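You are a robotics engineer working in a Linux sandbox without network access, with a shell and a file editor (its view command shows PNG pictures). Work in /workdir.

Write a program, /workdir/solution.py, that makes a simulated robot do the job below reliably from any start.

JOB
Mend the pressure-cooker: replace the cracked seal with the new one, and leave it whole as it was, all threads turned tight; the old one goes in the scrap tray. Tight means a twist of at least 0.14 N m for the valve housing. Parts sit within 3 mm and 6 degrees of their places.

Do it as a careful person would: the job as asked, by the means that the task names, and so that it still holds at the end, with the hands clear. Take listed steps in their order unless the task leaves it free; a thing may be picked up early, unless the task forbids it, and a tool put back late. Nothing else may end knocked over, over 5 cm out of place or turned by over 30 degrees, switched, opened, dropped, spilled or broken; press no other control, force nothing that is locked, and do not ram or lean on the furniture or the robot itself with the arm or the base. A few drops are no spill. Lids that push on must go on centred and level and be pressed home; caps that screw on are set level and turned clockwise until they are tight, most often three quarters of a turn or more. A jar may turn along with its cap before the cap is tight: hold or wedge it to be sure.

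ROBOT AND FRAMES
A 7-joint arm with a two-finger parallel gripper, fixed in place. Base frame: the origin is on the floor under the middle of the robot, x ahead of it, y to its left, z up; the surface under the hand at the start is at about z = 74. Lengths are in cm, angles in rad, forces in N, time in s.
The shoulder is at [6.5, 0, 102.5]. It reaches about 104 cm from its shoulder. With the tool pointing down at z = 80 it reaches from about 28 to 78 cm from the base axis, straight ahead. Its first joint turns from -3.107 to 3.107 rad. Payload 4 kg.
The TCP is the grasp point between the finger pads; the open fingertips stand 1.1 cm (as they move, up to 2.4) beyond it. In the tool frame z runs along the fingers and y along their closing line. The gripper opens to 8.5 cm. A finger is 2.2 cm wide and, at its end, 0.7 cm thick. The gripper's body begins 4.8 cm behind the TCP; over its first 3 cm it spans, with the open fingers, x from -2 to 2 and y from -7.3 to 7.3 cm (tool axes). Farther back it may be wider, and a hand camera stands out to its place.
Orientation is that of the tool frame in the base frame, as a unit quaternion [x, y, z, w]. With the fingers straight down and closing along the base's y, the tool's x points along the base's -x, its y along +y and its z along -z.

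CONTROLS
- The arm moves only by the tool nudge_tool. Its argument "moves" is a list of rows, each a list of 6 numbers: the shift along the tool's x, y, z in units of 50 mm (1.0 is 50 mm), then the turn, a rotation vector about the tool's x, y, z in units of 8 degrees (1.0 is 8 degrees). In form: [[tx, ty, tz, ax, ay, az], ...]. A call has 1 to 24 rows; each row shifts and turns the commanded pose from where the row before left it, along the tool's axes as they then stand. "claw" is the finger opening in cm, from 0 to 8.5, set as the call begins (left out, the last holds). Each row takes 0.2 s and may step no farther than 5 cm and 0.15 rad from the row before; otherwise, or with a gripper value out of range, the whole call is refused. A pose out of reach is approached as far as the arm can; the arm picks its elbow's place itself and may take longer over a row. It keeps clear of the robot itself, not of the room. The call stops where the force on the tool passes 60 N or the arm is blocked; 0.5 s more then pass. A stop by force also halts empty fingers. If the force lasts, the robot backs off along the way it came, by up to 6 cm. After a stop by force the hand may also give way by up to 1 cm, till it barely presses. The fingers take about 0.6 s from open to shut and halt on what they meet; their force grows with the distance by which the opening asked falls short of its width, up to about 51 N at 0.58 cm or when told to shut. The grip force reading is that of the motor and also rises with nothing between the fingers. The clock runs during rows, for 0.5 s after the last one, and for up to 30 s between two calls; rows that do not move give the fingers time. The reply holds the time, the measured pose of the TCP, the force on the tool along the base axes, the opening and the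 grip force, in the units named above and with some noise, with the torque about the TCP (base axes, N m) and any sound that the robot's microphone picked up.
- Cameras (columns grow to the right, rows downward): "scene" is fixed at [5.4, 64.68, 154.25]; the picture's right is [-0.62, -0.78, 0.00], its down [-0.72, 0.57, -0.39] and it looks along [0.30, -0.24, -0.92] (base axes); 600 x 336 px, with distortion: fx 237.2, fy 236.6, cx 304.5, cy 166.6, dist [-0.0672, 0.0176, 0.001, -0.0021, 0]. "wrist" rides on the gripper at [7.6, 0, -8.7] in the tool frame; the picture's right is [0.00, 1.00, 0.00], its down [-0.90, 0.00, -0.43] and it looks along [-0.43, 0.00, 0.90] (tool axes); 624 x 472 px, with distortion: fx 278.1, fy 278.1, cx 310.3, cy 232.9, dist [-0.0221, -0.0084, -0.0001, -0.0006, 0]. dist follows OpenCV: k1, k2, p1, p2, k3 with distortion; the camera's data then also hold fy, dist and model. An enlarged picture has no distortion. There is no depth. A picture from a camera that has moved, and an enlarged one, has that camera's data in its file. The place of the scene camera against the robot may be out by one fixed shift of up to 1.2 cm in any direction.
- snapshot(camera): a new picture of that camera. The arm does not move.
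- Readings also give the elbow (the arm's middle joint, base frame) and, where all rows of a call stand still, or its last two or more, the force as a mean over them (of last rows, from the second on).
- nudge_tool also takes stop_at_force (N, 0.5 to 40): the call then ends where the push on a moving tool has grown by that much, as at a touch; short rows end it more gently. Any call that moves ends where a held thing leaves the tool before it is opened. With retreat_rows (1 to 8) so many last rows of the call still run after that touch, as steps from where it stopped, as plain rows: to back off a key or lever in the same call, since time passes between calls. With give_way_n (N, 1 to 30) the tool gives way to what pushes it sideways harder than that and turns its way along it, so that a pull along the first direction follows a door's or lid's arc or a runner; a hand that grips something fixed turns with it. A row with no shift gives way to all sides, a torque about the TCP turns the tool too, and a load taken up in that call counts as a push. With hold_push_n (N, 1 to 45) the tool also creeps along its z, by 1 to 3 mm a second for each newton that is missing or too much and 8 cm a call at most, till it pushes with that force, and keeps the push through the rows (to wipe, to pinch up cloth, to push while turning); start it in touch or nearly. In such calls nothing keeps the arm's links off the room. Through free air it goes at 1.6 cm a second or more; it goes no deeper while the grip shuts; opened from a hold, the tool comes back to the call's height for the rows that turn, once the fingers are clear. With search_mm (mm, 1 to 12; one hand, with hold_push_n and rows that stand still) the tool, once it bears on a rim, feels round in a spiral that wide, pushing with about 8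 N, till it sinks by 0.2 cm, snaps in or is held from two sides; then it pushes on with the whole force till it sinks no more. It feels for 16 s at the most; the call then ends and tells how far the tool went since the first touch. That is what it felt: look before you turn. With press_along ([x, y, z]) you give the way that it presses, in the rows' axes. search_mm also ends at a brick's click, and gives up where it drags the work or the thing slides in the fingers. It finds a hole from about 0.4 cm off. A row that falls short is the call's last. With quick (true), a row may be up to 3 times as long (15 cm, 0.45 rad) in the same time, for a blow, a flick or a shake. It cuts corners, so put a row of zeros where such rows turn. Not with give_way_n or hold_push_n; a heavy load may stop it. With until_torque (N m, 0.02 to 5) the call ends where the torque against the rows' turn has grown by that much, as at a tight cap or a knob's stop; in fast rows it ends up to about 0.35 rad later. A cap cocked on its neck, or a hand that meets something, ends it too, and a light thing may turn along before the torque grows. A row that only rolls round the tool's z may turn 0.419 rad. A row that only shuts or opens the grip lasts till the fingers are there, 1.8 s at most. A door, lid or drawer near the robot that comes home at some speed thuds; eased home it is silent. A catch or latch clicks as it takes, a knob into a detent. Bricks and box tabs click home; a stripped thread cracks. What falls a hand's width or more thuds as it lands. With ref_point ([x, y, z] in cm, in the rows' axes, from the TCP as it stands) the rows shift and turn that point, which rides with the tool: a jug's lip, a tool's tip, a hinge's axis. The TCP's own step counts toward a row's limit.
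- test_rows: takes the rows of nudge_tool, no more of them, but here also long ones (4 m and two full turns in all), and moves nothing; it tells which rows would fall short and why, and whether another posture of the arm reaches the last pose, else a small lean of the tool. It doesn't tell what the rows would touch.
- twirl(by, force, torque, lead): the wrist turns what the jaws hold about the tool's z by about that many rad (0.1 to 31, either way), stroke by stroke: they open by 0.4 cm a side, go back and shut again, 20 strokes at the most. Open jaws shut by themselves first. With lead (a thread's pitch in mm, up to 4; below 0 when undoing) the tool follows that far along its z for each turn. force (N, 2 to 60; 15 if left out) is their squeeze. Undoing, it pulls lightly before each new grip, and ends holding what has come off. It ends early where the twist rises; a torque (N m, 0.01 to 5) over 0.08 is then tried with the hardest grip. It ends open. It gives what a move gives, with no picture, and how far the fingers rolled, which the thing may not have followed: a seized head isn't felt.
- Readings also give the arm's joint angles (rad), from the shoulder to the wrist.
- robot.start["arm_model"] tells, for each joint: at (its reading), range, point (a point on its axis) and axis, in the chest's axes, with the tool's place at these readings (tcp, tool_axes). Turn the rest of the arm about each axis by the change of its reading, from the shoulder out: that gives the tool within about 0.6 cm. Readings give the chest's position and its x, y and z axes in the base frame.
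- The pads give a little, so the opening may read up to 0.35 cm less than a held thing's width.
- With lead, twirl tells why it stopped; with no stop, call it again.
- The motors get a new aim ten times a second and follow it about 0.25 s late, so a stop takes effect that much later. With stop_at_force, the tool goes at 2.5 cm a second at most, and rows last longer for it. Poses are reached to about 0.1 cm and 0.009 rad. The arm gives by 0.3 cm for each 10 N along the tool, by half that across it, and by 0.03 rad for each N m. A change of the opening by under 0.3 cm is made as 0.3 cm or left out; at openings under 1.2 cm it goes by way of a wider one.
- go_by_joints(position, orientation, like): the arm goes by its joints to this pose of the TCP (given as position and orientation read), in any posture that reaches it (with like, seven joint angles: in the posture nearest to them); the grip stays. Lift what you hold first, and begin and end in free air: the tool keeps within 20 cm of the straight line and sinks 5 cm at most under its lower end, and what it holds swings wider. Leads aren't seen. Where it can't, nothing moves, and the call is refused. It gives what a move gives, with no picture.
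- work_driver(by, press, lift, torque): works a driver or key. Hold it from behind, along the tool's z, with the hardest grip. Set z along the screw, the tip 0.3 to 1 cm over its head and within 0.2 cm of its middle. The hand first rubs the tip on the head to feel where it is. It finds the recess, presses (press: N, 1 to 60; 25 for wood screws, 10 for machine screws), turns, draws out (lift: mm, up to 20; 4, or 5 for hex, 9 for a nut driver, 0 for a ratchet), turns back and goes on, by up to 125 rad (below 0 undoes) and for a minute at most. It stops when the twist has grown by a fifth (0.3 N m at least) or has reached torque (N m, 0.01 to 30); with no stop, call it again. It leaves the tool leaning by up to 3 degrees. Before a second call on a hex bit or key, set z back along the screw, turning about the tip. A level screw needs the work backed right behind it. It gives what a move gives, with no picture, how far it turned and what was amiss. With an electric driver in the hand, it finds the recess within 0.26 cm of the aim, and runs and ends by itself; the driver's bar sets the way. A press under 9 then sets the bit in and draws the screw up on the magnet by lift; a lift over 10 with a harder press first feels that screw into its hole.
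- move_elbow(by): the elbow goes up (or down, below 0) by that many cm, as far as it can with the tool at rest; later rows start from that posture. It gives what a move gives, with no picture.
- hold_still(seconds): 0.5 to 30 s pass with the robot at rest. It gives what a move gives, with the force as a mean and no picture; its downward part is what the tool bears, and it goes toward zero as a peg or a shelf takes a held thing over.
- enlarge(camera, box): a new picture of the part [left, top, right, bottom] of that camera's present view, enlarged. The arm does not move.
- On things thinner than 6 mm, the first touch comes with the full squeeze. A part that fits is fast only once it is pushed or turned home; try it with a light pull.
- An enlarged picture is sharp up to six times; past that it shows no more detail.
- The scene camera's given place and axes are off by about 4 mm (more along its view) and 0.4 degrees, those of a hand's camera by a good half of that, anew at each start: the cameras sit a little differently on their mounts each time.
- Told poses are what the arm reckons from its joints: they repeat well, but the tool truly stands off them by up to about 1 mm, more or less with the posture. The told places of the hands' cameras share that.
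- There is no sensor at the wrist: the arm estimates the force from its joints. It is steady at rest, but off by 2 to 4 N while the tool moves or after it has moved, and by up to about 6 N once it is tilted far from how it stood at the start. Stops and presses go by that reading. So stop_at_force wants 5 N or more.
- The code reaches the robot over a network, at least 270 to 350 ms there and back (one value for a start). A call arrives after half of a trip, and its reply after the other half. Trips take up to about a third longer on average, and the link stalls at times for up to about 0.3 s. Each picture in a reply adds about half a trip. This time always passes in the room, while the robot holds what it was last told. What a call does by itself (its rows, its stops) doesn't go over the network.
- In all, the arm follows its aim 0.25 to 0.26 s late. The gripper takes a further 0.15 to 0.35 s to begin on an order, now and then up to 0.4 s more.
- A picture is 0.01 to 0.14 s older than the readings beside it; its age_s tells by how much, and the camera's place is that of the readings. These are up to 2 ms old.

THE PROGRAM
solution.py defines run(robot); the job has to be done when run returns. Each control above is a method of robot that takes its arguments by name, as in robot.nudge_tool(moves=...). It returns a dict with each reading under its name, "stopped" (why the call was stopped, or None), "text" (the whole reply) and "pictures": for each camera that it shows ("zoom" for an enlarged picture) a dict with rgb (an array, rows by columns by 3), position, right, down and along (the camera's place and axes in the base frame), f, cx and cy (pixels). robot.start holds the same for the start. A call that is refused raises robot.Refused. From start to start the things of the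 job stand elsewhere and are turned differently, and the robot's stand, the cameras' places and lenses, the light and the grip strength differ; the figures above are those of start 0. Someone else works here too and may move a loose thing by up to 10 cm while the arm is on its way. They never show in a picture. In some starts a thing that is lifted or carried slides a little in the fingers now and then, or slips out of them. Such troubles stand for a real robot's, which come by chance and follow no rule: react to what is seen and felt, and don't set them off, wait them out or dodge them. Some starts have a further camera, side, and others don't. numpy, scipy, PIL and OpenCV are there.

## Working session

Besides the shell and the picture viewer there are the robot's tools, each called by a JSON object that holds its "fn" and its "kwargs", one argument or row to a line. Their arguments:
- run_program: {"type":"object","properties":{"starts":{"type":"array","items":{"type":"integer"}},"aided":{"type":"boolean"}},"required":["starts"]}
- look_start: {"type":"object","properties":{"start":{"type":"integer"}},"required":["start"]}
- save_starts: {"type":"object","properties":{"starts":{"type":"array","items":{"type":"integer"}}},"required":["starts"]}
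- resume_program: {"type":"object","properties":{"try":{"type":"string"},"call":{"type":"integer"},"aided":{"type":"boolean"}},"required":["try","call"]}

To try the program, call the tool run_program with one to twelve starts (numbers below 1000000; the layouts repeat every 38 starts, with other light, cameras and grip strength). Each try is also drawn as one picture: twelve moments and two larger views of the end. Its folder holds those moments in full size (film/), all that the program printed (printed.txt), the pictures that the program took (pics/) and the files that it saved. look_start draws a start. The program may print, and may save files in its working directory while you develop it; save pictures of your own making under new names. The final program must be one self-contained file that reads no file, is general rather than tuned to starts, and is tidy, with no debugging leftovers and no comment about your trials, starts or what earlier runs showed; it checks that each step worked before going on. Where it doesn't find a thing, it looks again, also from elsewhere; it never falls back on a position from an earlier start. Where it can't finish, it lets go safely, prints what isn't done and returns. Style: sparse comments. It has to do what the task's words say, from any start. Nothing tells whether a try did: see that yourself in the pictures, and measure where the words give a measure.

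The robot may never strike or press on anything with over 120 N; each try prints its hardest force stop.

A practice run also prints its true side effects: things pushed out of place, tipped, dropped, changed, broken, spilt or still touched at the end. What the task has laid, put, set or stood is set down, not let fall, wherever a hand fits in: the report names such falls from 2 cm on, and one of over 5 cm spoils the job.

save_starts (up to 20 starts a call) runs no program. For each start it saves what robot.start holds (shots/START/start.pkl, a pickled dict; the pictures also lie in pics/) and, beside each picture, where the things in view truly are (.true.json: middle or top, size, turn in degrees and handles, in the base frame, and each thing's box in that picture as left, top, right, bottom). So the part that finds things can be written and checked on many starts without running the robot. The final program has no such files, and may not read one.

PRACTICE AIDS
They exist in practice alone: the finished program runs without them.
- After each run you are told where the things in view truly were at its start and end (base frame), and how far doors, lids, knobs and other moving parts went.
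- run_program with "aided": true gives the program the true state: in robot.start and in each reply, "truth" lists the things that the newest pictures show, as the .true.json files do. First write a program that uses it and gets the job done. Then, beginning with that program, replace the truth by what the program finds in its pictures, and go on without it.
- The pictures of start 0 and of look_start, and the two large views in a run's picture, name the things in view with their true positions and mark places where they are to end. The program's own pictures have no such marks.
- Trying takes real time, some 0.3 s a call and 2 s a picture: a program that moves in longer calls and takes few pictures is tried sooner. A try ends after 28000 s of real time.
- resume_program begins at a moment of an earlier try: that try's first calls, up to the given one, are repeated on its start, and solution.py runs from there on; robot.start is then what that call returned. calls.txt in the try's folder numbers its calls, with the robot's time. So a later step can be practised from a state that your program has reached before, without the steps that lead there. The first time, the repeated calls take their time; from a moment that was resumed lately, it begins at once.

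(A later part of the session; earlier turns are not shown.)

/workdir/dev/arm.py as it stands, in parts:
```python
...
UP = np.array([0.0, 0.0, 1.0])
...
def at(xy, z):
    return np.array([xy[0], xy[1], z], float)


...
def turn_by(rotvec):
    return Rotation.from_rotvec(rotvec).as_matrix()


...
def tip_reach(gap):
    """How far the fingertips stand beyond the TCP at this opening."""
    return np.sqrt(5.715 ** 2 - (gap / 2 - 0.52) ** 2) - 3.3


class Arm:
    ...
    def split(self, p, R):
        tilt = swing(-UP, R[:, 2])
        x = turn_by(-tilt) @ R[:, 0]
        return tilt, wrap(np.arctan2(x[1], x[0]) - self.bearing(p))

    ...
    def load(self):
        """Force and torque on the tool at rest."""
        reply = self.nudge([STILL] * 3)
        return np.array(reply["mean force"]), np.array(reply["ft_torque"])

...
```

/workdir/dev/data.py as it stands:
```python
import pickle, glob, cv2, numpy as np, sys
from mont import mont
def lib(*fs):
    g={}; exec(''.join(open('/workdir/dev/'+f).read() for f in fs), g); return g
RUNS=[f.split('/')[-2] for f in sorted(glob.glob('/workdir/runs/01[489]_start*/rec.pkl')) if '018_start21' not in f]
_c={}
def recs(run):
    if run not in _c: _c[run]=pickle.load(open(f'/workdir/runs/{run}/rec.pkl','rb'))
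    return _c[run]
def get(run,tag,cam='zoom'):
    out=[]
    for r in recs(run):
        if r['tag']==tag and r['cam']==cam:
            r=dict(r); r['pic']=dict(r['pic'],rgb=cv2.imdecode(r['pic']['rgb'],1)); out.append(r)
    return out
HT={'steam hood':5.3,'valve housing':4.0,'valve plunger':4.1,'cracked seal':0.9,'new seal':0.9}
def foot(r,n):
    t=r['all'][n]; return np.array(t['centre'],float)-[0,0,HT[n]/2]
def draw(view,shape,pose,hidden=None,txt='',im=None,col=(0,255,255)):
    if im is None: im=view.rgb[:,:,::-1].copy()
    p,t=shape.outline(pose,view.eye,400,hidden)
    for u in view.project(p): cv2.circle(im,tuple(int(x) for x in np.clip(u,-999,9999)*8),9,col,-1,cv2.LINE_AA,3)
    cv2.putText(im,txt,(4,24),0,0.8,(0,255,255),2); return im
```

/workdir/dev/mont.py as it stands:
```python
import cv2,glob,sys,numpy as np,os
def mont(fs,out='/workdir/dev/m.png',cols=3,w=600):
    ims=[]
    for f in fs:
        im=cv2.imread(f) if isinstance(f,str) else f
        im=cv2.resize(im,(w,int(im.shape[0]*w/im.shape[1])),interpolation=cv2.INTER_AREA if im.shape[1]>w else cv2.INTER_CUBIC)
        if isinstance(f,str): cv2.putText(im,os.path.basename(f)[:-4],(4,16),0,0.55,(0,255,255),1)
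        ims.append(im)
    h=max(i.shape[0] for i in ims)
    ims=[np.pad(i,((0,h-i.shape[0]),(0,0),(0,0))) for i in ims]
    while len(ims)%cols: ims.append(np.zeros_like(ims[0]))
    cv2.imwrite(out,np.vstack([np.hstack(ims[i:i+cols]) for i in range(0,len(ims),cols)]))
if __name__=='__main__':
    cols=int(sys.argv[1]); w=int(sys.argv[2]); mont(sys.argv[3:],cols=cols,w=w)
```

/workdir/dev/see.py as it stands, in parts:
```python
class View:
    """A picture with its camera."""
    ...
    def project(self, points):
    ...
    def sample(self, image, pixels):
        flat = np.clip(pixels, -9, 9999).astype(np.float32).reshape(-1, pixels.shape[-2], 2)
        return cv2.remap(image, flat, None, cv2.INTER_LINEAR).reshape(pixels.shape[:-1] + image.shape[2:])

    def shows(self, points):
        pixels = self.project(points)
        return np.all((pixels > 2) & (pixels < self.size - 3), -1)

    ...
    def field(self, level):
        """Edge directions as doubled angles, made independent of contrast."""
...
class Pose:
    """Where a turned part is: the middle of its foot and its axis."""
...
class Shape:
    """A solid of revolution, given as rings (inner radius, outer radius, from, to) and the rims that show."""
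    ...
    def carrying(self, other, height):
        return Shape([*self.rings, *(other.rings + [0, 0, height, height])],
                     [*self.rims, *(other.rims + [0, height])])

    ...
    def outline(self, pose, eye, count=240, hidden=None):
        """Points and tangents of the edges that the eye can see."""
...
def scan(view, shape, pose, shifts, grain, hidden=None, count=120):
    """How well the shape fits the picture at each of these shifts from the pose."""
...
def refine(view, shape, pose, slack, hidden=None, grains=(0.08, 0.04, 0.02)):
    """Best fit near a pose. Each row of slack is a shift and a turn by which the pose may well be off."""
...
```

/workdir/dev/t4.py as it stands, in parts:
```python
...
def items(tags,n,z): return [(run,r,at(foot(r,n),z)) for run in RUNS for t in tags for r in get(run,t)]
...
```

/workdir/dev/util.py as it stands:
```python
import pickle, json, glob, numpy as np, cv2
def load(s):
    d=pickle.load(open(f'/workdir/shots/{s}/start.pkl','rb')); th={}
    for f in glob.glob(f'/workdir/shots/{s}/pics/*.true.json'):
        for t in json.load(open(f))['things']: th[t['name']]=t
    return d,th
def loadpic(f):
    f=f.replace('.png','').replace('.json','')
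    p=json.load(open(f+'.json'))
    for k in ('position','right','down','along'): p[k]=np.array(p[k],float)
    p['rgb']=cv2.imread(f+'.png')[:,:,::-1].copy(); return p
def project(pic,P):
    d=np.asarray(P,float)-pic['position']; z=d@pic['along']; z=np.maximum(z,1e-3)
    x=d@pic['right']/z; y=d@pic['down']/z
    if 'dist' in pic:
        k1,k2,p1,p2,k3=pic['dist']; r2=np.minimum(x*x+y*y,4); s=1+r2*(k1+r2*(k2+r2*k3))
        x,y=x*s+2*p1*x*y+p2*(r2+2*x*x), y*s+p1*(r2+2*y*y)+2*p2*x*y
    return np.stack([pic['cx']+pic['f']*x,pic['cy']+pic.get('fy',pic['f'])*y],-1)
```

View /workdir/dev/m.png

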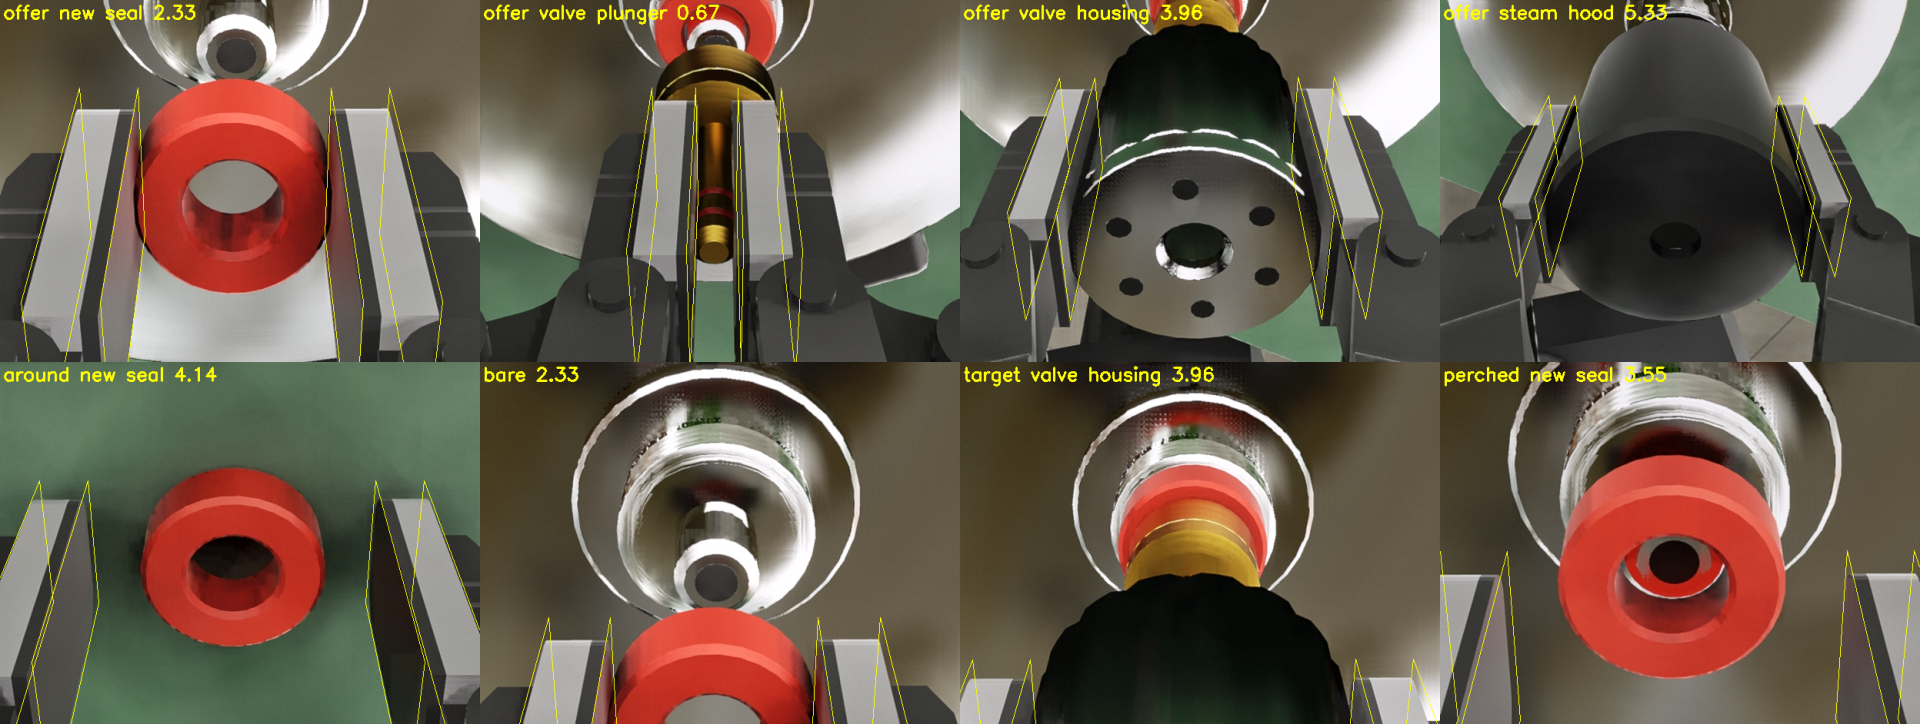

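```bash
cd /workdir/dev && cat > parts.py <<'E'


class Part:
    """A loose part of the valve: its shape, its place on the valve and how it is gripped."""

    def __init__(self, name, shape, seat, depth, width, opening, claw=0.0):
        self.name, self.shape = name, shape
        self.seat = seat          # height of its foot when fitted
        self.depth = depth        # TCP above the foot
        self.width = width        # between the pads
        self.opening, self.claw = opening, claw


RING = Shape([(0.62, 1.29, 0.05, 0.8), (0.66, 1.2, 0.8, 0.9)],
             [(1.32, 0.1), (1.315, 0.82), (1.24, 0.93), (0.66, 0.82), (0.645, 0.12)])
OLD_SEAL = Part("cracked seal", RING, seat=88.1, depth=2.45, width=2.55, opening=4.2)
NEW_SEAL = Part("new seal", RING, seat=88.1, depth=2.45, width=2.3, opening=4.2, claw=2.2)
PLUNGER = Part("plunger", Shape(
    [(0, 1.09, 0, 1.28), (0, 0.34, 1.28, 3.95), (0, 0.2, 3.95, 4.1)],
    [(1.11, 0), (1.14, 0.87), (1.11, 1.29), (0.36, 1.4), (0.385, 3.17), (0.385, 3.64), (0.36, 3.96), (0.195, 4.12)]),
    seat=89.0, depth=4.0, width=0.68, opening=3.0)
HOUSING = Part("housing", Shape(
    [(0, 1.98, 0, 3.55), (0.45, 1.93, 3.55, 3.85), (0.6, 1.9, 3.85, 4.0)],
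    [(2.02, 0), (2.06, 3.7), (1.96, 4.02), (0.6, 4.02), (0.48, 3.88)]),
    seat=87.1, depth=3.1, width=3.93, opening=6.0)
HOOD = Part("hood", Shape(
    [(0, 2.68, 0, 5.1), (0.5, 2.56, 5.1, 5.3)],
    [(2.69, 0.09), (2.69, 5.08), (2.585, 5.3), (0.515, 5.42)]),
    seat=86.53, depth=3.6, width=5.3, opening=8.0)

SPIGOT_FOOT, SPIGOT_TOP = 87.0, 89.5
SPIGOT = Shape([(0, 2.2, 0, 0.08), (0, 1.45, 0.08, 1.0), (0, 0.5, 1.0, 2.3), (0, 0.42, 2.3, 2.5)],
               [(2.32, 0.03), (2.21, 0.11), (1.515, 1.03), (1.25, 1.1), (0.61, 2.37), (0.445, 2.53), (0.29, 2.58)])
LID_RIM = 85.5
LID = Shape([(0, 10.6, -0.3, 0)], [(10.7, 0)])


def valve_shape(parts):
    shape = SPIGOT
    for part in parts:
        shape = shape.carrying(part.shape, part.seat - SPIGOT_FOOT)
    return shape


def behind_hand(p, R, gap):
    """A test for points inside the fingers."""
    tip = tip_reach(gap) - 0.2

    def inside(points):
        x, y, z = np.moveaxis((points - p) @ R, -1, 0)
        across = np.abs(y) - gap / 2
        return (np.abs(x) < 1.15) & (across > 0) & (z < tip) & (across < np.where(z > tip - 3.7, 0.85, 3.0))
    return inside
E
cat > t6.py <<'E'
from data import *
g=lib('arm.py','see.py','parts.py'); globals().update(g)
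D=pickle.load(open('delta.pkl','rb'))
PN={'new seal':NEW_SEAL,'cracked seal':OLD_SEAL,'valve plunger':PLUNGER,'valve housing':HOUSING,'steam hood':HOOD}
np.set_printoptions(precision=2,suppress=True,linewidth=200)
for n,part in PN.items():
    E=[]
    for run in RUNS:
        for tag in ('offer ','carried '):
            for r in get(run,tag+n)[-1:]:
                p,R=r['p'],r['R']; v=View(r['pic'],R@D[run]); hid=behind_hand(p,R,r['gap'])
                if r['all'][n].get('tilt',0)>4 or R[2,2]>-0.998: continue
                pose=Pose(p+R[:,2]*part.depth,-R[:,2])
                sh=np.array([x*R[:,0]+z*R[:,2] for x in np.arange(-.6,.61,.08) for z in np.arange(-1.5,2,.08)])
                s=scan(v,part.shape,pose,sh,0.08,hid); b=sh[s.argmax()]
                z3=np.zeros(3)
                f=refine(v,part.shape,Pose(pose.foot+b,pose.axis),[np.r_[.15*R[:,0],z3],np.r_[.1*R[:,1],z3],np.r_[.2*R[:,2],z3],np.r_[z3,.05*R[:,1]]],hid)
                tr=foot(r,n)
                E.append([*(R.T@(f.foot-tr)),np.degrees((R.T@f.axis)[0]),f.score,*(R.T@(tr-pose.foot))])
                if abs(E[-1][-1])>0.2 or np.abs(E[-1][:3]).max()>0.3: print('   ',run,tag,np.array(E[-1]))
    E=np.array(E); print(n,len(E),'med',np.median(E,0),'sd',E.std(0),'minscore',E[:,4].min())
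E
time python3 t6.py
```

```text
    014_start1 offer  [-0.31  0.03  0.29  0.86  0.83  0.1  -0.01  0.03]
    014_start2 offer  [-0.28 -0.19  0.36  1.06  0.83  0.    0.07  0.06]
    018_start10 offer  [-0.3  -0.05  0.36  1.14  0.77 -0.04  0.08 -0.04]
    018_start11 offer  [-0.37 -0.09  0.38  1.76  0.8   0.19  0.05 -0.01]
    018_start15 offer  [-0.39  0.17  0.42  1.75  0.75 -0.06 -0.06  0.01]
    018_start27 offer  [-0.45  0.08  0.41  1.47  0.82  0.11  0.   -0.01]
    018_start3 offer  [-0.31  0.01  0.35  1.4   0.79 -0.   -0.03  0.06]
    018_start4 offer  [-0.18 -0.02  0.37  1.28  0.79 -0.08 -0.   -0.04]
    018_start5 offer  [-0.6  -0.1   0.52  2.27  0.74 -0.04  0.02 -0.06]
    018_start6 offer  [-0.31 -0.05  0.41  1.13  0.8  -0.01  0.06 -0.11]
    018_start7 offer  [-0.32 -0.14  0.33  0.67  0.8   0.06  0.1  -0.  ]
    018_start8 offer  [-0.21  0.09  0.35  1.48  0.84  0.08 -0.03  0.04]
    018_start9 offer  [-0.38  0.06  0.33  0.74  0.83  0.07 -0.06  0.06]
    019_start12 offer  [-0.32  0.03  0.39  1.07  0.82  0.08 -0.08 -0.02]
    019_start13 offer  [-0.45 -0.03  0.39  1.19  0.74  0.08  0.01 -0.02]
    019_start14 offer  [-0.36  0.04  0.31  0.84  0.79  0.01 -0.01  0.05]
    019_start16 offer  [-0.35  0.11  0.32  1.41  0.82  0.05 -0.01  0.05]
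    019_start17 offer  [-0.26 -0.02  0.35  1.3   0.75 -0.03  0.   -0.04]
    019_start18 offer  [-0.35 -0.07  0.34  1.38  0.76  0.06 -0.02  0.05]
    019_start19 offer  [-0.38  0.04  0.36  1.03  0.79  0.15 -0.03  0.06]
    019_start20 offer  [-0.37  0.07  0.4   1.54  0.75  0.02 -0.04 -0.01]
    019_start21 offer  [-0.44 -0.09  0.35  2.12  0.75 -0.05 -0.02  0.08]
    019_start22 offer  [-0.43 -0.07  0.35  1.87  0.77 -0.02  0.    0.07]
    019_start26 offer  [-0.46  0.02  0.45  1.67  0.79  0.04  0.05 -0.03]
new seal 24 med [-0.35 -0.    0.36  1.34  0.79  0.03 -0.    0.  ] sd [0.09 0.08 0.05 0.4  0.03 0.07 0.05 0.05] minscore 0.7364513468913125
cracked seal 12 med [-0.06  0.03 -0.05 -0.13  1.01 -0.01 -0.01  0.06] sd [0.06 0.07 0.04 0.27 0.03 0.06 0.04 0.07] minscore 0.9032590124833666
    014_start1 carried  [-0.6   0.05  0.93  1.24  0.5  -0.1   0.02  1.24]
    014_start2 offer  [ 0.48 -0.02 -1.07  0.44  0.44  0.07  0.04  0.06]
    014_start2 carried  [ 0.44 -0.19 -0.08 -1.01  0.42 -0.06  0.08 -0.02]
    018_start11 offer  [ 0.26 -0.1  -0.52 -1.81  0.46  0.11 -0.01 -0.06]
    018_start11 carried  [-0.49 -0.04  0.86  0.47  0.63 -0.06 -0.03  0.08]
    018_start15 offer  [ 0.55  0.23 -1.23  0.85  0.43 -0.05 -0.1   0.03]
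    018_start15 carried  [ 0.55  0.14 -0.39  0.14  0.39 -0.07 -0.04 -0.12]
    018_start3 offer  [ 0.51  0.06 -1.12  0.83  0.47  0.01 -0.03 -0.  ]
    018_start3 carried  [-0.46 -0.05  0.9   0.78  0.53 -0.09  0.04  0.02]
    018_start4 offer  [ 0.53  0.05 -1.02  0.4   0.47 -0.07  0.04 -0.06]
    018_start4 carried  [-0.54 -0.03  1.15 -1.22  0.62  0.04  0.04 -0.02]
    018_start5 offer  [ 0.24 -0.02 -0.73 -1.05  0.47 -0.04  0.01 -0.04]
    018_start5 carried  [-0.8  -0.05  1.29 -0.94  0.6   0.04 -0.03  0.27]
    018_start6 offer  [ 0.58 -0.05 -1.19 -2.52  0.27 -0.09  0.04  0.05]
    018_start6 carried  [-0.55 -0.09  1.11 -0.81  0.6  -0.03  0.09  0.07]
    018_start7 carried  [ 0.44 -0.04 -0.35  0.2   0.34  0.02  0.05 -0.08]
    018_start8 offer  [ 0.51  0.01 -1.04 -3.37  0.4   0.13  0.    0.01]
    018_start8 carried  [ 0.52  0.01 -0.   -1.71  0.42 -0.11  0.05 -0.11]
    018_start9 offer  [ 0.32  0.09 -0.87 -0.44  0.47  0.    0.03 -0.01]
    018_start9 carried  [-0.55  0.1   0.91 -0.19  0.57  0.05 -0.09 -0.05]
    019_start12 offer  [ 0.32  0.1  -1.35  0.41  0.36  0.03 -0.07 -0.02]
    019_start12 carried  [ 0.31  0.1  -0.03 -1.4   0.42  0.02 -0.06 -0.1 ]
    019_start13 offer  [ 0.17 -0.06 -0.62 -1.03  0.43 -0.04 -0.03  0.21]
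    019_start13 carried  [-0.62 -0.    0.84  0.38  0.63  0.02 -0.12 -0.06]
    019_start14 offer  [ 0.14  0.05 -0.33 -3.04  0.53 -0.09  0.06  0.05]
    019_start14 carried  [ 0.54  0.1  -0.37  0.05  0.42  0.03  0.05  0.  ]
    019_start16 offer  [ 0.4   0.16 -1.01 -0.24  0.52  0.06 -0.03  0.05]
    019_start16 carried  [ 0.49  0.11 -0.09 -2.1   0.42 -0.07 -0.03 -0.03]
    019_start17 offer  [ 0.47  0.03 -0.97 -3.61  0.42 -0.04  0.02 -0.01]
    019_start17 carried  [-0.46  0.    0.95  0.65  0.63 -0.07 -0.    0.01]
    019_start18 offer  [ 0.43  0.06 -1.08  0.4   0.48  0.02 -0.01 -0.04]
    019_start18 carried  [-0.71 -0.01  1.19 -1.02  0.64 -0.05 -0.05  0.06]
    019_start19 offer  [ 0.63 -0.06 -1.33  2.06  0.42 -0.03 -0.01 -0.05]
    019_start19 carried  [ 0.49  0.11 -0.05 -2.04  0.41 -0.04 -0.03 -0.12]
    019_start20 offer  [ 0.37  0.07 -0.65 -1.56  0.49 -0.08  0.06  0.06]
    019_start20 carried  [ 0.48  0.11  0.06 -2.48  0.43 -0.05  0.02 -0.05]
    019_start21 offer  [ 0.42 -0.16 -1.01  1.21  0.44  0.02 -0.02 -0.02]
    019_start21 carried  [-0.54 -0.07  0.68  1.35  0.6   0.02 -0.03  0.09]
    019_start22 offer  [ 0.38 -0.03 -0.94  1.03  0.44  0.04  0.03  0.01]
    019_start22 carried  [-0.49 -0.1   0.71  1.41  0.61 -0.05 -0.01 -0.02]
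    019_start23 carried  [ 0.41  0.13 -0.07 -0.93  0.43 -0.06 -0.06 -0.02]
    019_start26 offer  [ 0.25  0.08 -0.73 -1.13  0.48  0.05  0.02 -0.04]
    019_start26 carried  [-0.66  0.05  0.86  0.73  0.64  0.07  0.01  0.08]
valve plunger 47 med [ 0.32  0.05 -0.29 -0.19  0.47 -0.03  0.   -0.02] sd [0.45 0.09 0.8  1.63 0.1  0.06 0.05 0.2 ] minscore 0.265772002070525
    018_start11 carried  [-0.62 -0.04  0.29  1.84  0.62 -0.09 -0.02 -0.03]
    018_start15 carried  [ 0.52  0.03 -1.22  4.07  0.41 -0.01 -0.07 -0.07]
    018_start27 carried  [-0.62  0.03  0.28  4.1   0.67  0.04  0.02 -0.12]
    018_start3 carried  [-0.39  0.06  0.17  1.64  0.5  -0.08 -0.04  0.07]
    018_start8 carried  [-0.3   0.02  0.09  2.16  0.57 -0.08 -0.04  0.14]
    018_start9 carried  [ 1.04  0.09 -1.09  2.45  0.37 -0.14 -0.07  0.05]
    019_start19 offer  [-0.02  0.09 -0.18  1.13  0.76 -0.14 -0.07  0.27]
    019_start20 offer  [-0.02  0.05 -0.2   0.95  0.81 -0.03  0.01  0.28]
    019_start21 carried  [ 0.7   0.03 -1.11  0.41  0.33 -0.08  0.05  0.05]
    019_start26 offer  [-0.1  -0.01 -0.18  1.14  0.77 -0.02  0.04  0.26]
    019_start26 carried  [-0.45  0.04  0.21  2.63  0.63 -0.05  0.03 -0.1 ]
valve housing 47 med [-0.02  0.   -0.13  0.37  0.76 -0.03  0.01  0.02] sd [0.26 0.07 0.28 1.1  0.12 0.06 0.05 0.1 ] minscore 0.3337020888421164
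    019_start18 carried  [-0.01  0.06 -0.02  0.12  0.76 -0.05 -0.06  0.38]
    019_start26 offer  [-0.06  0.05 -0.03  0.45  0.77  0.02 -0.01 -0.29]
steam hood 46 med [ 0.05  0.02 -0.04  0.1   0.9  -0.02 -0.01  0.01] sd [0.06 0.07 0.03 0.25 0.07 0.06 0.05 0.09] minscore 0.6989297770131035
real	0m16.444s
user	0m14.981s
sys	0m1.735s
```

```bash
cd /workdir/dev && cat > t6.py <<'E'
from data import *
g=lib('arm.py','see.py','parts.py'); globals().update(g)
D=pickle.load(open('delta.pkl','rb'))
PN={'new seal':NEW_SEAL,'cracked seal':OLD_SEAL,'valve plunger':PLUNGER,'valve housing':HOUSING,'steam hood':HOOD}
np.set_printoptions(precision=2,suppress=True,linewidth=200)
ims=[]
for n,part in PN.items():
    E=[]
    for run in RUNS:
        for tag in ('offer ','carried '):
            for r in get(run,tag+n)[-1:]:
                p,R=r['p'],r['R']; v=View(r['pic'],R@D[run]); hid=behind_hand(p,R,r['gap'])
                if R[2,2]>-0.998: continue
                pose=Pose(p+R[:,2]*part.depth,-R[:,2])
                zs=np.arange(-.6,2,.04)
                s=np.max([scan(v,part.shape,Pose(pose.foot+y*R[:,1],pose.axis),zs[:,None]*R[:,2],0.05,hid,240) for y in (-.1,-.05,0,.05,.1)],0)
                tr=foot(r,n); z=zs[s.argmax()]; tz=(tr-pose.foot)@R[:,2]
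                E.append([z-tz,s.max(),s[abs(zs)<0.25].max(),tz])
                if abs(z)>0.3 or abs(tz)>0.3: 
                    print('   ',run,tag,np.array(E[-1]))
                    if len(ims)<8: ims.append(draw(v,part.shape,Pose(pose.foot+z*R[:,2],pose.axis),hid,run[4:]+' %.2f'%z))
    E=np.array(E); print(n,len(E),'med',np.median(E,0),'sd',E.std(0),'minscore',np.sort(E[:,1])[:5])
mont(ims,cols=4,w=400)
E
time python3 t6.py
```

```text
    018_start5 offer  [-0.3   0.47  0.39 -0.06]
new seal 24 med [-0.04  0.64  0.64  0.  ] sd [0.11 0.07 0.08 0.05] minscore [0.47 0.49 0.54 0.56 0.57]
cracked seal 12 med [-0.16  0.86  0.86  0.06] sd [0.1  0.05 0.06 0.07] minscore [0.73 0.75 0.77 0.81 0.85]
    014_start1 carried  [-0.28  0.47  0.36  1.24]
    018_start15 carried  [-0.2   0.46  0.42 -0.12]
    018_start8 offer  [0.55 0.45 0.41 0.01]
    019_start14 offer  [-0.49  0.42  0.39  0.05]
valve plunger 47 med [-0.1   0.47  0.47 -0.02] sd [0.14 0.05 0.05 0.2 ] minscore [0.37 0.39 0.4  0.4  0.4 ]
    014_start2 carried  [-0.23  0.65  0.5  -0.13]
valve housing 47 med [-0.18  0.63  0.62  0.02] sd [0.09 0.05 0.06 0.1 ] minscore [0.52 0.53 0.54 0.54 0.54]
    019_start18 carried  [-0.06  0.74  0.58  0.38]
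    019_start26 offer  [-0.03  0.78  0.63 -0.29]
steam hood 47 med [-0.02  0.77  0.77  0.  ] sd [0.08 0.11 0.11 0.09] minscore [0.46 0.49 0.53 0.58 0.62]
real	0m3.733s
user	0m3.377s
sys	0m0.624s
```

View /workdir/dev/m.png

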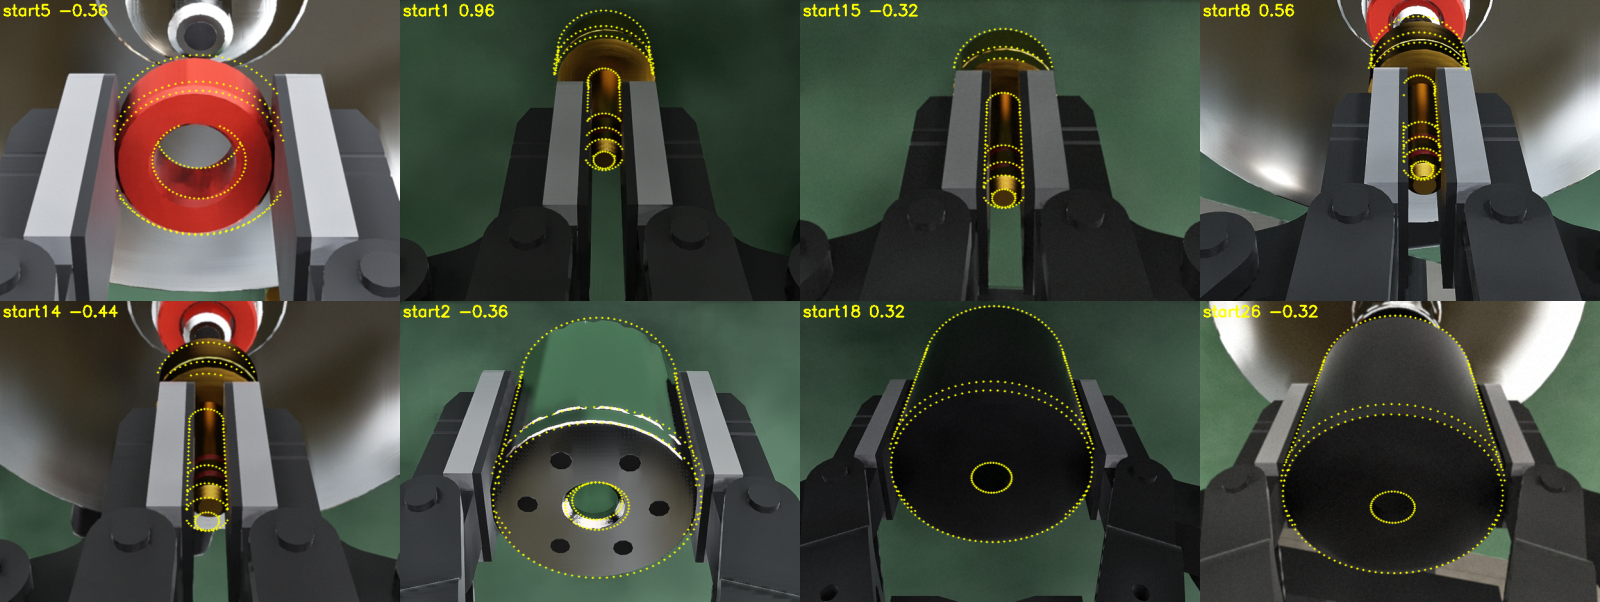

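```bash
cd /workdir/dev && cat > t7.py <<'E'
from data import *
g=lib('arm.py','see.py','parts.py'); globals().update(g)
D=pickle.load(open('delta.pkl','rb'))
PN={'new seal':NEW_SEAL,'cracked seal':OLD_SEAL,'valve plunger':PLUNGER,'valve housing':HOUSING,'steam hood':HOOD}
np.set_printoptions(precision=2,suppress=True,linewidth=200)
def skin(shape):
    rims=[(r1,h) for _,r1,h0,h1 in shape.rings for h in np.arange(h0,h1,.04)]+[(r,h1) for r0,r1,_,h1 in shape.rings for r in np.arange(r0+.04,r1,.04)]
    return Shape(shape.rings,rims)
for n,part in PN.items():
    E=[]
    for run in RUNS:
        rs=[r for r in recs(run) if r['cam']=='zoom' and r['tag'] in ('lifted '+n,'carried '+n,'offer '+n)]
        for a,b in zip(rs,rs[1:]):
            if b['tag'].startswith('lifted'): continue
            V=[View(dict(r['pic'],rgb=cv2.imdecode(r['pic']['rgb'],1)),r['R']@D[run]) for r in (a,b)]
            p,R=a['p'],a['R']; hid=behind_hand(p,R,a['gap']-.1)
            pose=Pose(p+R[:,2]*part.depth,-R[:,2])
            P,T=skin(part.shape).outline(pose,V[0].eye,4000,hid)
            ok=np.abs((P-p)@R[:,1])<0.4*part.width; P=P[ok]
            lv=1
            f0=V[0].sample(V[0].field(lv),V[0].project(P)/2**lv)
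            L=(P-p)@R; zs=np.arange(-.6,2,.03)
            Q=(L+zs[:,None,None]*np.array([0,0,1.]))@b['R'].T+b['p']
            f1=V[1].sample(V[1].field(lv),V[1].project(Q)/2**lv)
            s=(f0*f1).sum((1,2))/np.sqrt((f0**2).sum()*(f1**2).sum((1,2))+1e-9)
            tz=[(foot(r,n)-r['p'])@r['R'][:,2] for r in (a,b)]
            z=zs[s.argmax()]; far=s[np.abs(zs-z)>0.25].max()
            E.append([z,s.max(),far,tz[1]-tz[0]])
            if abs(z)>0.1 or s.max()<0.5: print('   ',run,b['tag'],np.array(E[-1]))
    E=np.array(E); print(n,len(E),'med',np.median(E,0),'minscore',np.sort(E[:,1])[:5],'maxfar',E[:,2].max())
E
time python3 t7.py
```

```text
    018_start11 offer new seal [0.18 0.82 0.22 0.07]
new seal 24 med [-0.03  0.75  0.23 -0.01] minscore [0.54 0.54 0.61 0.64 0.69] maxfar 0.2677251994609833
    014_start1 carried cracked seal [-0.15  0.71  0.19 -0.04]
    014_start2 carried cracked seal [0.12 0.69 0.24 0.04]
    018_start10 carried cracked seal [ 0.15  0.8   0.21 -0.03]
    018_start27 carried cracked seal [-0.12  0.7   0.15  0.08]
    018_start4 carried cracked seal [-0.03  0.38  0.11 -0.01]
    018_start4 carried cracked seal [-0.03  0.36  0.25  0.02]
    018_start5 carried cracked seal [-0.15  0.78  0.14  0.02]
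    018_start5 carried cracked seal [ 0.03  0.42  0.15 -0.03]
    018_start6 carried cracked seal [-0.12  0.39  0.15 -0.1 ]
    018_start8 carried cracked seal [ 0.    0.47  0.21 -0.04]
    018_start8 carried cracked seal [-0.15  0.81  0.19 -0.19]
    018_start9 carried cracked seal [0.15 0.44 0.11 0.23]
    018_start9 carried cracked seal [0.21 0.67 0.22 0.  ]
    019_start17 carried cracked seal [-0.18  0.42  0.18  0.07]
    019_start21 carried cracked seal [-0.12  0.53  0.14  0.09]
    019_start23 carried cracked seal [0.12 0.72 0.28 0.07]
    019_start26 carried cracked seal [ 0.06  0.38  0.07 -0.1 ]
cracked seal 49 med [ 0.    0.7   0.18 -0.01] minscore [0.36 0.38 0.38 0.39 0.42] maxfar 0.32491451501846313
    014_start1 carried valve plunger [1.35 0.57 0.36 1.36]
    018_start15 carried valve plunger [-0.18  0.74  0.48 -0.04]
    018_start3 carried valve plunger [-0.15  0.53  0.29  0.01]
    018_start5 carried valve plunger [0.27 0.87 0.55 0.19]
    018_start8 carried valve plunger [-0.12  0.86  0.46 -0.13]
    019_start12 carried valve plunger [-0.12  0.86  0.57 -0.05]
    019_start13 carried valve plunger [-0.12  0.47  0.26 -0.08]
    019_start16 offer valve plunger [-0.12  0.91  0.6  -0.02]
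    019_start17 carried valve plunger [-0.12  0.89  0.61 -0.1 ]
    019_start18 carried valve plunger [-0.15  0.83  0.51  0.04]
    019_start18 offer valve plunger [0.12 0.87 0.49 0.01]
valve plunger 47 med [-0.03  0.83  0.49 -0.02] minscore [0.47 0.53 0.53 0.56 0.57] maxfar 0.6148141622543335
    014_start2 carried valve housing [-0.12  0.69  0.33 -0.06]
    018_start10 carried valve housing [-0.09  0.49  0.14  0.04]
    018_start11 offer valve housing [ 0.    0.43  0.2  -0.02]
    018_start7 carried valve housing [-0.12  0.8   0.23 -0.21]
    019_start13 carried valve housing [-0.06  0.5   0.2   0.04]
    019_start16 offer valve housing [0.18 0.7  0.23 0.1 ]
    019_start18 carried valve housing [-0.15  0.72  0.22 -0.09]
    019_start26 offer valve housing [0.15 0.54 0.24 0.32]
valve housing 47 med [-0.03  0.71  0.23  0.01] minscore [0.43 0.49 0.5  0.54 0.57] maxfar 0.325698584318161
    018_start11 offer steam hood [-0.12  0.57  0.43 -0.04]
    018_start15 offer steam hood [-0.12  0.58  0.38 -0.03]
    018_start27 offer steam hood [-0.12  0.69  0.48 -0.04]
    019_start13 carried steam hood [-0.18  0.6   0.43 -0.14]
    019_start14 carried steam hood [-0.12  0.57  0.37 -0.11]
    019_start14 offer steam hood [-0.15  0.59  0.34 -0.09]
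    019_start17 carried steam hood [ 0.    0.46  0.33 -0.  ]
    019_start19 carried steam hood [-0.09  0.41  0.32 -0.08]
    019_start20 offer steam hood [-0.12  0.56  0.37 -0.03]
    019_start26 carried steam hood [-0.12  0.55  0.34 -0.08]
    019_start26 offer steam hood [-0.36  0.64  0.39 -0.45]
steam hood 47 med [-0.03  0.58  0.4  -0.04] minscore [0.41 0.46 0.5  0.51 0.51] maxfar 0.5538395047187805
real	0m9.756s
user	0m8.873s
sys	0m1.245s
```

```bash
cd /workdir/dev && python3 - <<'E'
s=open('t7.py').read()
s=s.replace("V=[View(dict(r['pic'],rgb=cv2.imdecode(r['pic']['rgb'],1)),r['R']@D[run]) for r in (a,b)]",
"""c=get(run,'calib','wrist')[-1]; mp=c['R'].T@(c['pic']['position']-c['p'])+D[run]; ax={k:c['R'].T@c['pic'][k] for k in ('right','down','along')}
            V=[View(dict(r['pic'],rgb=cv2.imdecode(r['pic']['rgb'],1),position=mp,**ax)) for r in (a,b)]""")
s=s.replace("p,R=a['p'],a['R'];","p,R=np.zeros(3),np.eye(3);").replace("@b['R'].T+b['p']","")
s=s.replace("abs(z)>0.1 or s.max()<0.5","abs(z)>0.07 or s.max()<0.4")
open('t7.py','w').write(s)
E
python3 t7.py
```

```text
new seal 24 med [ 0.    0.83  0.22 -0.01] minscore [0.67 0.74 0.75 0.76 0.77] maxfar 0.27109575271606445
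    018_start8 carried cracked seal [-0.18  0.81  0.11 -0.19]
cracked seal 49 med [ 0.    0.85  0.2  -0.01] minscore [0.41 0.5  0.56 0.62 0.68] maxfar 0.3050529658794403
    014_start1 carried valve plunger [1.32 0.6  0.38 1.36]
    018_start5 carried valve plunger [0.3  0.87 0.58 0.19]
    018_start6 carried valve plunger [0.12 0.86 0.59 0.07]
    019_start26 carried valve plunger [0.12 0.9  0.6  0.13]
valve plunger 47 med [ 0.    0.91  0.57 -0.02] minscore [0.6  0.86 0.87 0.87 0.87] maxfar 0.6575257778167725
    018_start5 carried valve housing [ 0.09  0.74  0.27 -0.04]
    019_start26 offer valve housing [0.36 0.79 0.24 0.32]
valve housing 47 med [0.   0.78 0.23 0.01] minscore [0.61 0.61 0.65 0.66 0.7 ] maxfar 0.3456653654575348
    019_start26 offer steam hood [-0.39  0.57  0.36 -0.45]
steam hood 47 med [ 0.    0.6   0.41 -0.04] minscore [0.5  0.52 0.52 0.52 0.52] maxfar 0.5517463088035583
```

```bash
cd /workdir/dev && cat > t8.py <<'E'
exec(open('t7.py').read().split("for n,part in PN")[0])
for run,n,tag in [('018_start8','cracked seal','carried'),('014_start1','valve plunger','carried'),('018_start5','valve plunger','carried'),('018_start6','valve plunger','carried'),('019_start26','valve plunger','carried'),('018_start5','valve housing','carried'),('019_start26','valve housing','offer'),('019_start26','steam hood','offer'),('018_start4','steam hood','offer'),('018_start4','valve plunger','offer'),('018_start4','valve housing','offer'),('018_start4','new seal','offer')]:
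    part=PN[n]
    rs=[r for r in recs(run) if r['cam']=='zoom' and r['tag'] in ('lifted '+n,'carried '+n,'offer '+n)]
    for a,b in zip(rs,rs[1:]):
        if not b['tag'].startswith(tag): continue
        c=get(run,'calib','wrist')[-1]; mp=c['R'].T@(c['pic']['position']-c['p'])+D[run]; ax={k:c['R'].T@c['pic'][k] for k in ('right','down','along')}
        V=[View(dict(r['pic'],rgb=cv2.imdecode(r['pic']['rgb'],1),position=mp,**ax)) for r in (a,b)]
        hid=behind_hand(np.zeros(3),np.eye(3),a['gap']-.1); pose=Pose([0,0,part.depth],-UP)
        P,T=skin(part.shape).outline(pose,V[0].eye,4000,hid); P=P[np.abs(P[:,1])<0.4*part.width]
        f0=V[0].sample(V[0].field(1),V[0].project(P)/2)
        def sc(q):
            Q=(P-[0,0,1])@turn_by([0,q[2],0]).T+[q[0],0,1+q[1]]
            f1=V[1].sample(V[1].field(1),V[1].project(Q)/2)
            return -(f0*f1).sum()/np.sqrt((f0**2).sum()*(f1**2).sum())
        r=optimize.differential_evolution(sc,[(-.8,.8),(-.8,1.8),(-.2,.2)],seed=1,popsize=25,tol=1e-3)
        z=optimize.brute(lambda q:sc([0,q[0],0]),[(-.8,1.8)],Ns=260,finish=None)
        def off(r):
            R=np.array([r['pic'][k] for k in ('right','down','along')]).T@np.array([ax[k] for k in ('right','down','along')]); p=r['pic']['position']-R@(mp-D[run])
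            return (foot(r,n)-p)@R
        print(run,n,tag,'free',r.x,'%.2f'%-r.fun,'zonly %.2f %.2f'%(z,-sc([0,z,0])),'truth',off(b)-off(a),a['all'][n]['tilt'],b['all'][n]['tilt'],'lean %.0f %.0f'%tuple(np.degrees(np.arccos(-r['R'][2,2])) for r in (a,b)))
E
python3 t8.py
```

```text
018_start8 cracked seal carried free [-0.01  0.    0.  ] 0.51 zonly -0.02 0.51 truth [-0.3   0.08 -0.02] 0 29 lean 0 29
018_start8 cracked seal carried free [-0.02 -0.16 -0.  ] 0.83 zonly -0.19 0.82 truth [-0.   -0.01 -0.21] 29 26 lean 29 26
014_start1 valve plunger carried free [ 0.21  0.98 -0.03] 0.61 zonly 1.31 0.60 truth [-0.02  0.07  1.3 ] 0 1 lean 0 0
018_start5 valve plunger carried free [-0.   0.3  0. ] 0.87 zonly 0.29 0.87 truth [ 0.04 -0.01  0.21] 0 0 lean 0 0
018_start6 valve plunger carried free [ 0.05  0.04 -0.  ] 0.87 zonly 0.10 0.87 truth [-0.06  0.04  0.1 ] 0 1 lean 0 0
019_start26 valve plunger carried free [ 0.03  0.06 -0.01] 0.92 zonly 0.11 0.91 truth [ 0.06 -0.02  0.19] 0 1 lean 0 0
018_start5 valve housing carried free [0.03 0.05 0.  ] 0.75 zonly 0.08 0.74 truth [-0.01  0.05  0.09] 0 0 lean 0 0
019_start26 valve housing offer free [-0.01  0.34 -0.01] 0.81 zonly 0.34 0.79 truth [0.02 0.16 0.36] 0 0 lean 0 0
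019_start26 steam hood offer free [ 0.03 -0.44 -0.  ] 0.58 zonly -0.39 0.57 truth [ 0.01  0.01 -0.47] 0 1 lean 0 0
018_start4 steam hood offer free [-0.77  0.48 -0.12] 0.56 zonly 0.00 0.59 truth [-0.06  0.04 -0.01] 0 0 lean 0 0
018_start4 valve plunger offer free [ 0.04 -0.05 -0.  ] 0.93 zonly 0.00 0.93 truth [-0.02  0.03 -0.07] 0 0 lean 0 0
018_start4 valve housing offer free [-0.02  0.02 -0.  ] 0.76 zonly -0.01 0.76 truth [-0.04  0.01 -0.03] 0 0 lean 0 0
018_start4 new seal offer free [-0.  0. -0.] 0.82 zonly 0.00 0.82 truth [-0.02 -0.03 -0.08] 0 0 lean 0 0
```

```bash
cd /workdir/dev
cat > t9.py <<'E'
from data import *
from util import load
g=lib('arm.py','see.py','parts.py'); globals().update(g)
np.set_printoptions(precision=2,suppress=True,linewidth=200)
def grid(centre,span,step):
    t=np.arange(-span,span+step/2,step); x,y=np.meshgrid(t,t,indexing='ij'); return np.stack([x+centre[0],y+centre[1],0*x],-1).reshape(-1,3)
import time
out=[]
for s in range(38):
    d,th=load(s); H=np.array(th['steam hood']['centre']); sh=np.array(d['chest position'])+[6,0,0]
    G=grid(sh,80,0.7); r=np.hypot(*(G-sh)[:,:2].T); G=G[(r>28)&(r<80)]; G[:,2]=LID_RIM
    row=[]
    for cam,pic in d['pictures'].items():
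        v=View(pic); t=time.time(); Gs=G[v.shows(G)]
        if len(Gs)==0: continue
        sc=scan(v,LID,Pose(Gs[0]),Gs-Gs[0],0.4,count=70); b=Gs[sc.argmax()]
        far=sc[np.hypot(*(Gs-b)[:,:2].T)>6].max()
        row.append('%s e=%.1f s=%.2f/%.2f'%(cam[:2],np.hypot(*(b-H)[:2]),sc.max(),far))
    print(s,' | '.join(row))
E
time python3 t9.py
```

```text
0 sc e=0.9 s=0.90/0.41 | wr e=0.2 s=0.54/0.27
1 sc e=0.4 s=0.81/0.44 | wr e=1.3 s=0.54/0.38
2 sc e=0.7 s=0.74/0.34 | wr e=49.1 s=0.42/0.29
3 sc e=0.6 s=0.78/0.50 | wr e=0.7 s=0.75/0.39
4 sc e=0.4 s=0.77/0.49 | wr e=0.4 s=0.75/0.41 | si e=0.6 s=0.79/0.46
5 sc e=0.6 s=0.76/0.38 | wr e=0.8 s=0.64/0.29
6 sc e=0.4 s=0.74/0.34 | wr e=0.3 s=0.60/0.37 | si e=2.8 s=0.58/0.52
7 sc e=0.7 s=0.80/0.42 | wr e=0.9 s=0.70/0.37
8 sc e=0.3 s=0.85/0.26 | wr e=0.3 s=0.63/0.32 | si e=0.7 s=0.82/0.46
9 sc e=0.8 s=0.83/0.48 | wr e=0.5 s=0.52/0.29
10 sc e=0.9 s=0.82/0.34 | wr e=0.1 s=0.56/0.33
11 sc e=1.0 s=0.90/0.33 | wr e=0.6 s=0.74/0.31
12 sc e=0.4 s=0.68/0.46 | wr e=26.5 s=0.36/0.31 | si e=1.2 s=0.82/0.42
13 sc e=0.6 s=0.88/0.47 | wr e=0.6 s=0.84/0.40
14 sc e=0.5 s=0.81/0.34 | wr e=0.4 s=0.53/0.41
15 sc e=0.8 s=0.80/0.46 | wr e=0.8 s=0.90/0.37
16 sc e=0.7 s=0.94/0.40 | wr e=0.9 s=0.49/0.44
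17 sc e=0.8 s=0.82/0.38 | wr e=0.9 s=0.56/0.39
18 sc e=1.7 s=0.79/0.43 | wr e=1.7 s=0.54/0.35
19 sc e=1.1 s=0.83/0.40 | wr e=0.9 s=0.83/0.30
20 sc e=0.4 s=0.91/0.42 | wr e=0.4 s=0.76/0.38 | si e=0.3 s=0.63/0.53
21 sc e=0.8 s=0.84/0.46 | wr e=0.1 s=0.46/0.40 | si e=1.3 s=0.71/0.44
22 sc e=1.0 s=0.86/0.61 | wr e=0.5 s=0.81/0.38 | si e=1.1 s=0.66/0.46
23 sc e=0.2 s=0.87/0.43 | wr e=0.2 s=0.57/0.31
24 sc e=0.5 s=0.81/0.49 | wr e=0.8 s=0.46/0.30
25 sc e=0.7 s=0.80/0.33 | wr e=1.2 s=0.55/0.34 | si e=2.1 s=0.72/0.55
26 sc e=0.3 s=0.79/0.46 | wr e=0.9 s=0.84/0.32 | si e=1.7 s=0.71/0.48
27 sc e=1.1 s=0.67/0.47 | wr e=0.5 s=0.64/0.33 | si e=1.5 s=0.88/0.42
28 sc e=0.5 s=0.81/0.35 | wr e=2.2 s=0.55/0.26
29 sc e=1.4 s=0.81/0.39 | wr e=0.8 s=0.80/0.33 | si e=0.9 s=0.96/0.38
30 sc e=1.0 s=0.78/0.42 | wr e=1.0 s=0.85/0.36 | si e=1.3 s=0.56/0.46
31 sc e=0.5 s=0.78/0.32 | wr e=34.8 s=0.39/0.30
32 sc e=0.7 s=0.73/0.41 | wr e=28.3 s=0.36/0.30 | si e=0.1 s=0.75/0.49
33 sc e=1.2 s=0.76/0.40 | wr e=0.8 s=0.57/0.29 | si e=1.7 s=0.70/0.40
34 sc e=0.3 s=0.86/0.32 | wr e=0.5 s=0.57/0.29 | si e=0.5 s=0.83/0.40
35 sc e=0.1 s=0.81/0.44 | wr e=28.8 s=0.34/0.28 | si e=19.5 s=0.56/0.54
36 sc e=1.1 s=0.68/0.53 | wr e=1.0 s=0.58/0.40 | si e=0.6 s=0.85/0.48
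37 sc e=0.4 s=0.77/0.44 | wr e=0.6 s=0.39/0.31 | si e=0.6 s=0.86/0.42
real	0m16.555s
user	0m14.572s
sys	0m2.693s
```

```bash
cd /workdir/dev && cat > t10.py <<'E'
from data import *
g=lib('arm.py','see.py','parts.py'); globals().update(g)
D=pickle.load(open('delta.pkl','rb'))
np.set_printoptions(precision=2,suppress=True,linewidth=200)
ang=np.linspace(0,6.28,40)[:,None]; circ=np.c_[np.cos(ang),np.sin(ang),0*ang]
def col(v,P):
    c=np.median(v.sample(v.rgb,v.project(P)),0).astype(np.uint8); h=cv2.cvtColor(c[None,None],cv2.COLOR_RGB2HSV)[0,0].astype(float)
    if h[0]>150: h[0]-=180
    return np.r_[h,c[1]/max(c[0],1)]
out={}
for run in RUNS:
    for tag,n,cam in (('pick new seal','new seal','zoom'),('fitted new seal','new seal','zoom'),('valve cracked seal','cracked seal','zoom'),('parked cracked seal','cracked seal','zoom'),('survey','new seal','wrist')):
        for r in get(run,tag,cam)[-1:]:
            v=View(r['pic'],r['R']@D[run]); out.setdefault(tag,[]).append(col(v,foot(r,n)+.9*UP+.95*circ))
    for cam in ('wrist','scene'):
        r=get(run,'survey',cam)[0]; v=View(r['pic']); T=np.array(r['all']['cooker scrap']['top']); H=foot(r,'steam hood')
        if v.shows(T): out.setdefault('tray '+cam,[]).append(col(v,T+2*circ))
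        out.setdefault('table '+cam,[]).append(col(v,at(H,74)+20*circ))
for k,x in out.items(): x=np.array(x); print(k,len(x),x.min(0),x.max(0))
E
python3 t10.py; sed -n 1,40p t2.py | cut -c1-220
```

```text
pick new seal 24 [  2.  182.  152.    0.2] [  4.   218.   248.     0.35]
fitted new seal 24 [  1.   165.    89.     0.21] [  4.   216.   220.     0.41]
valve cracked seal 25 [ 9.   97.   52.    0.64] [ 13.   142.   145.     0.76]
parked cracked seal 24 [ 10.   104.    79.     0.66] [ 14.   141.   174.     0.76]
survey 25 [  1.  152.  139.    0.3] [  4.   194.   229.     0.45]
tray wrist 25 [ 24.   129.   181.     0.87] [ 28.   195.   255.     0.96]
table wrist 25 [60.   57.   76.    1.29] [ 81.    88.   149.     1.52]
tray scene 25 [ 21.    11.   144.     0.79] [115.   210.   228.     1.01]
table scene 25 [52.   45.   71.    1.22] [ 81.    98.   126.     1.62]
from data import *
import time
globals().update(lib('arm.py','see.py'))
HOOD=Shape([(0,2.66,0,5.18),(0.53,2.54,5.18,5.3)],[(2.66,0),(2.66,5.18),(2.54,5.3),(0.53,5.3)])
D={}
for run in RUNS:
    rs=get(run,'calib'); A=[];b=[]; ps=[]
    for r in rs:
        p=refine(View(r['pic']),HOOD,Pose(at(foot(r,'steam hood'),86.5)),leeway(0.2,0.2),grains=(0.15,0.08,0.04,0.02,0.02)); ps.append(p)
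        A.append(np.hstack([-r['R'],np.eye(3)[:,:2]])); b.append(p.foot-[0,0,86.5])
    A=np.vstack(A); b=np.concatenate(b); x=np.linalg.lstsq(A,b,rcond=None)[0]
    D[run]=x[:3]; print(run,np.round(x[:3],2),'pos err',np.round(x[3:]-foot(r,'steam hood')[:2],2),'res',np.round(np.abs(A@x-b).max(),3),[float(round(p.score,2)) for p in ps])
print(np.mean(list(D.values()),0),np.std(list(D.values()),0)); pickle.dump(D,open('delta.pkl','wb'))
```

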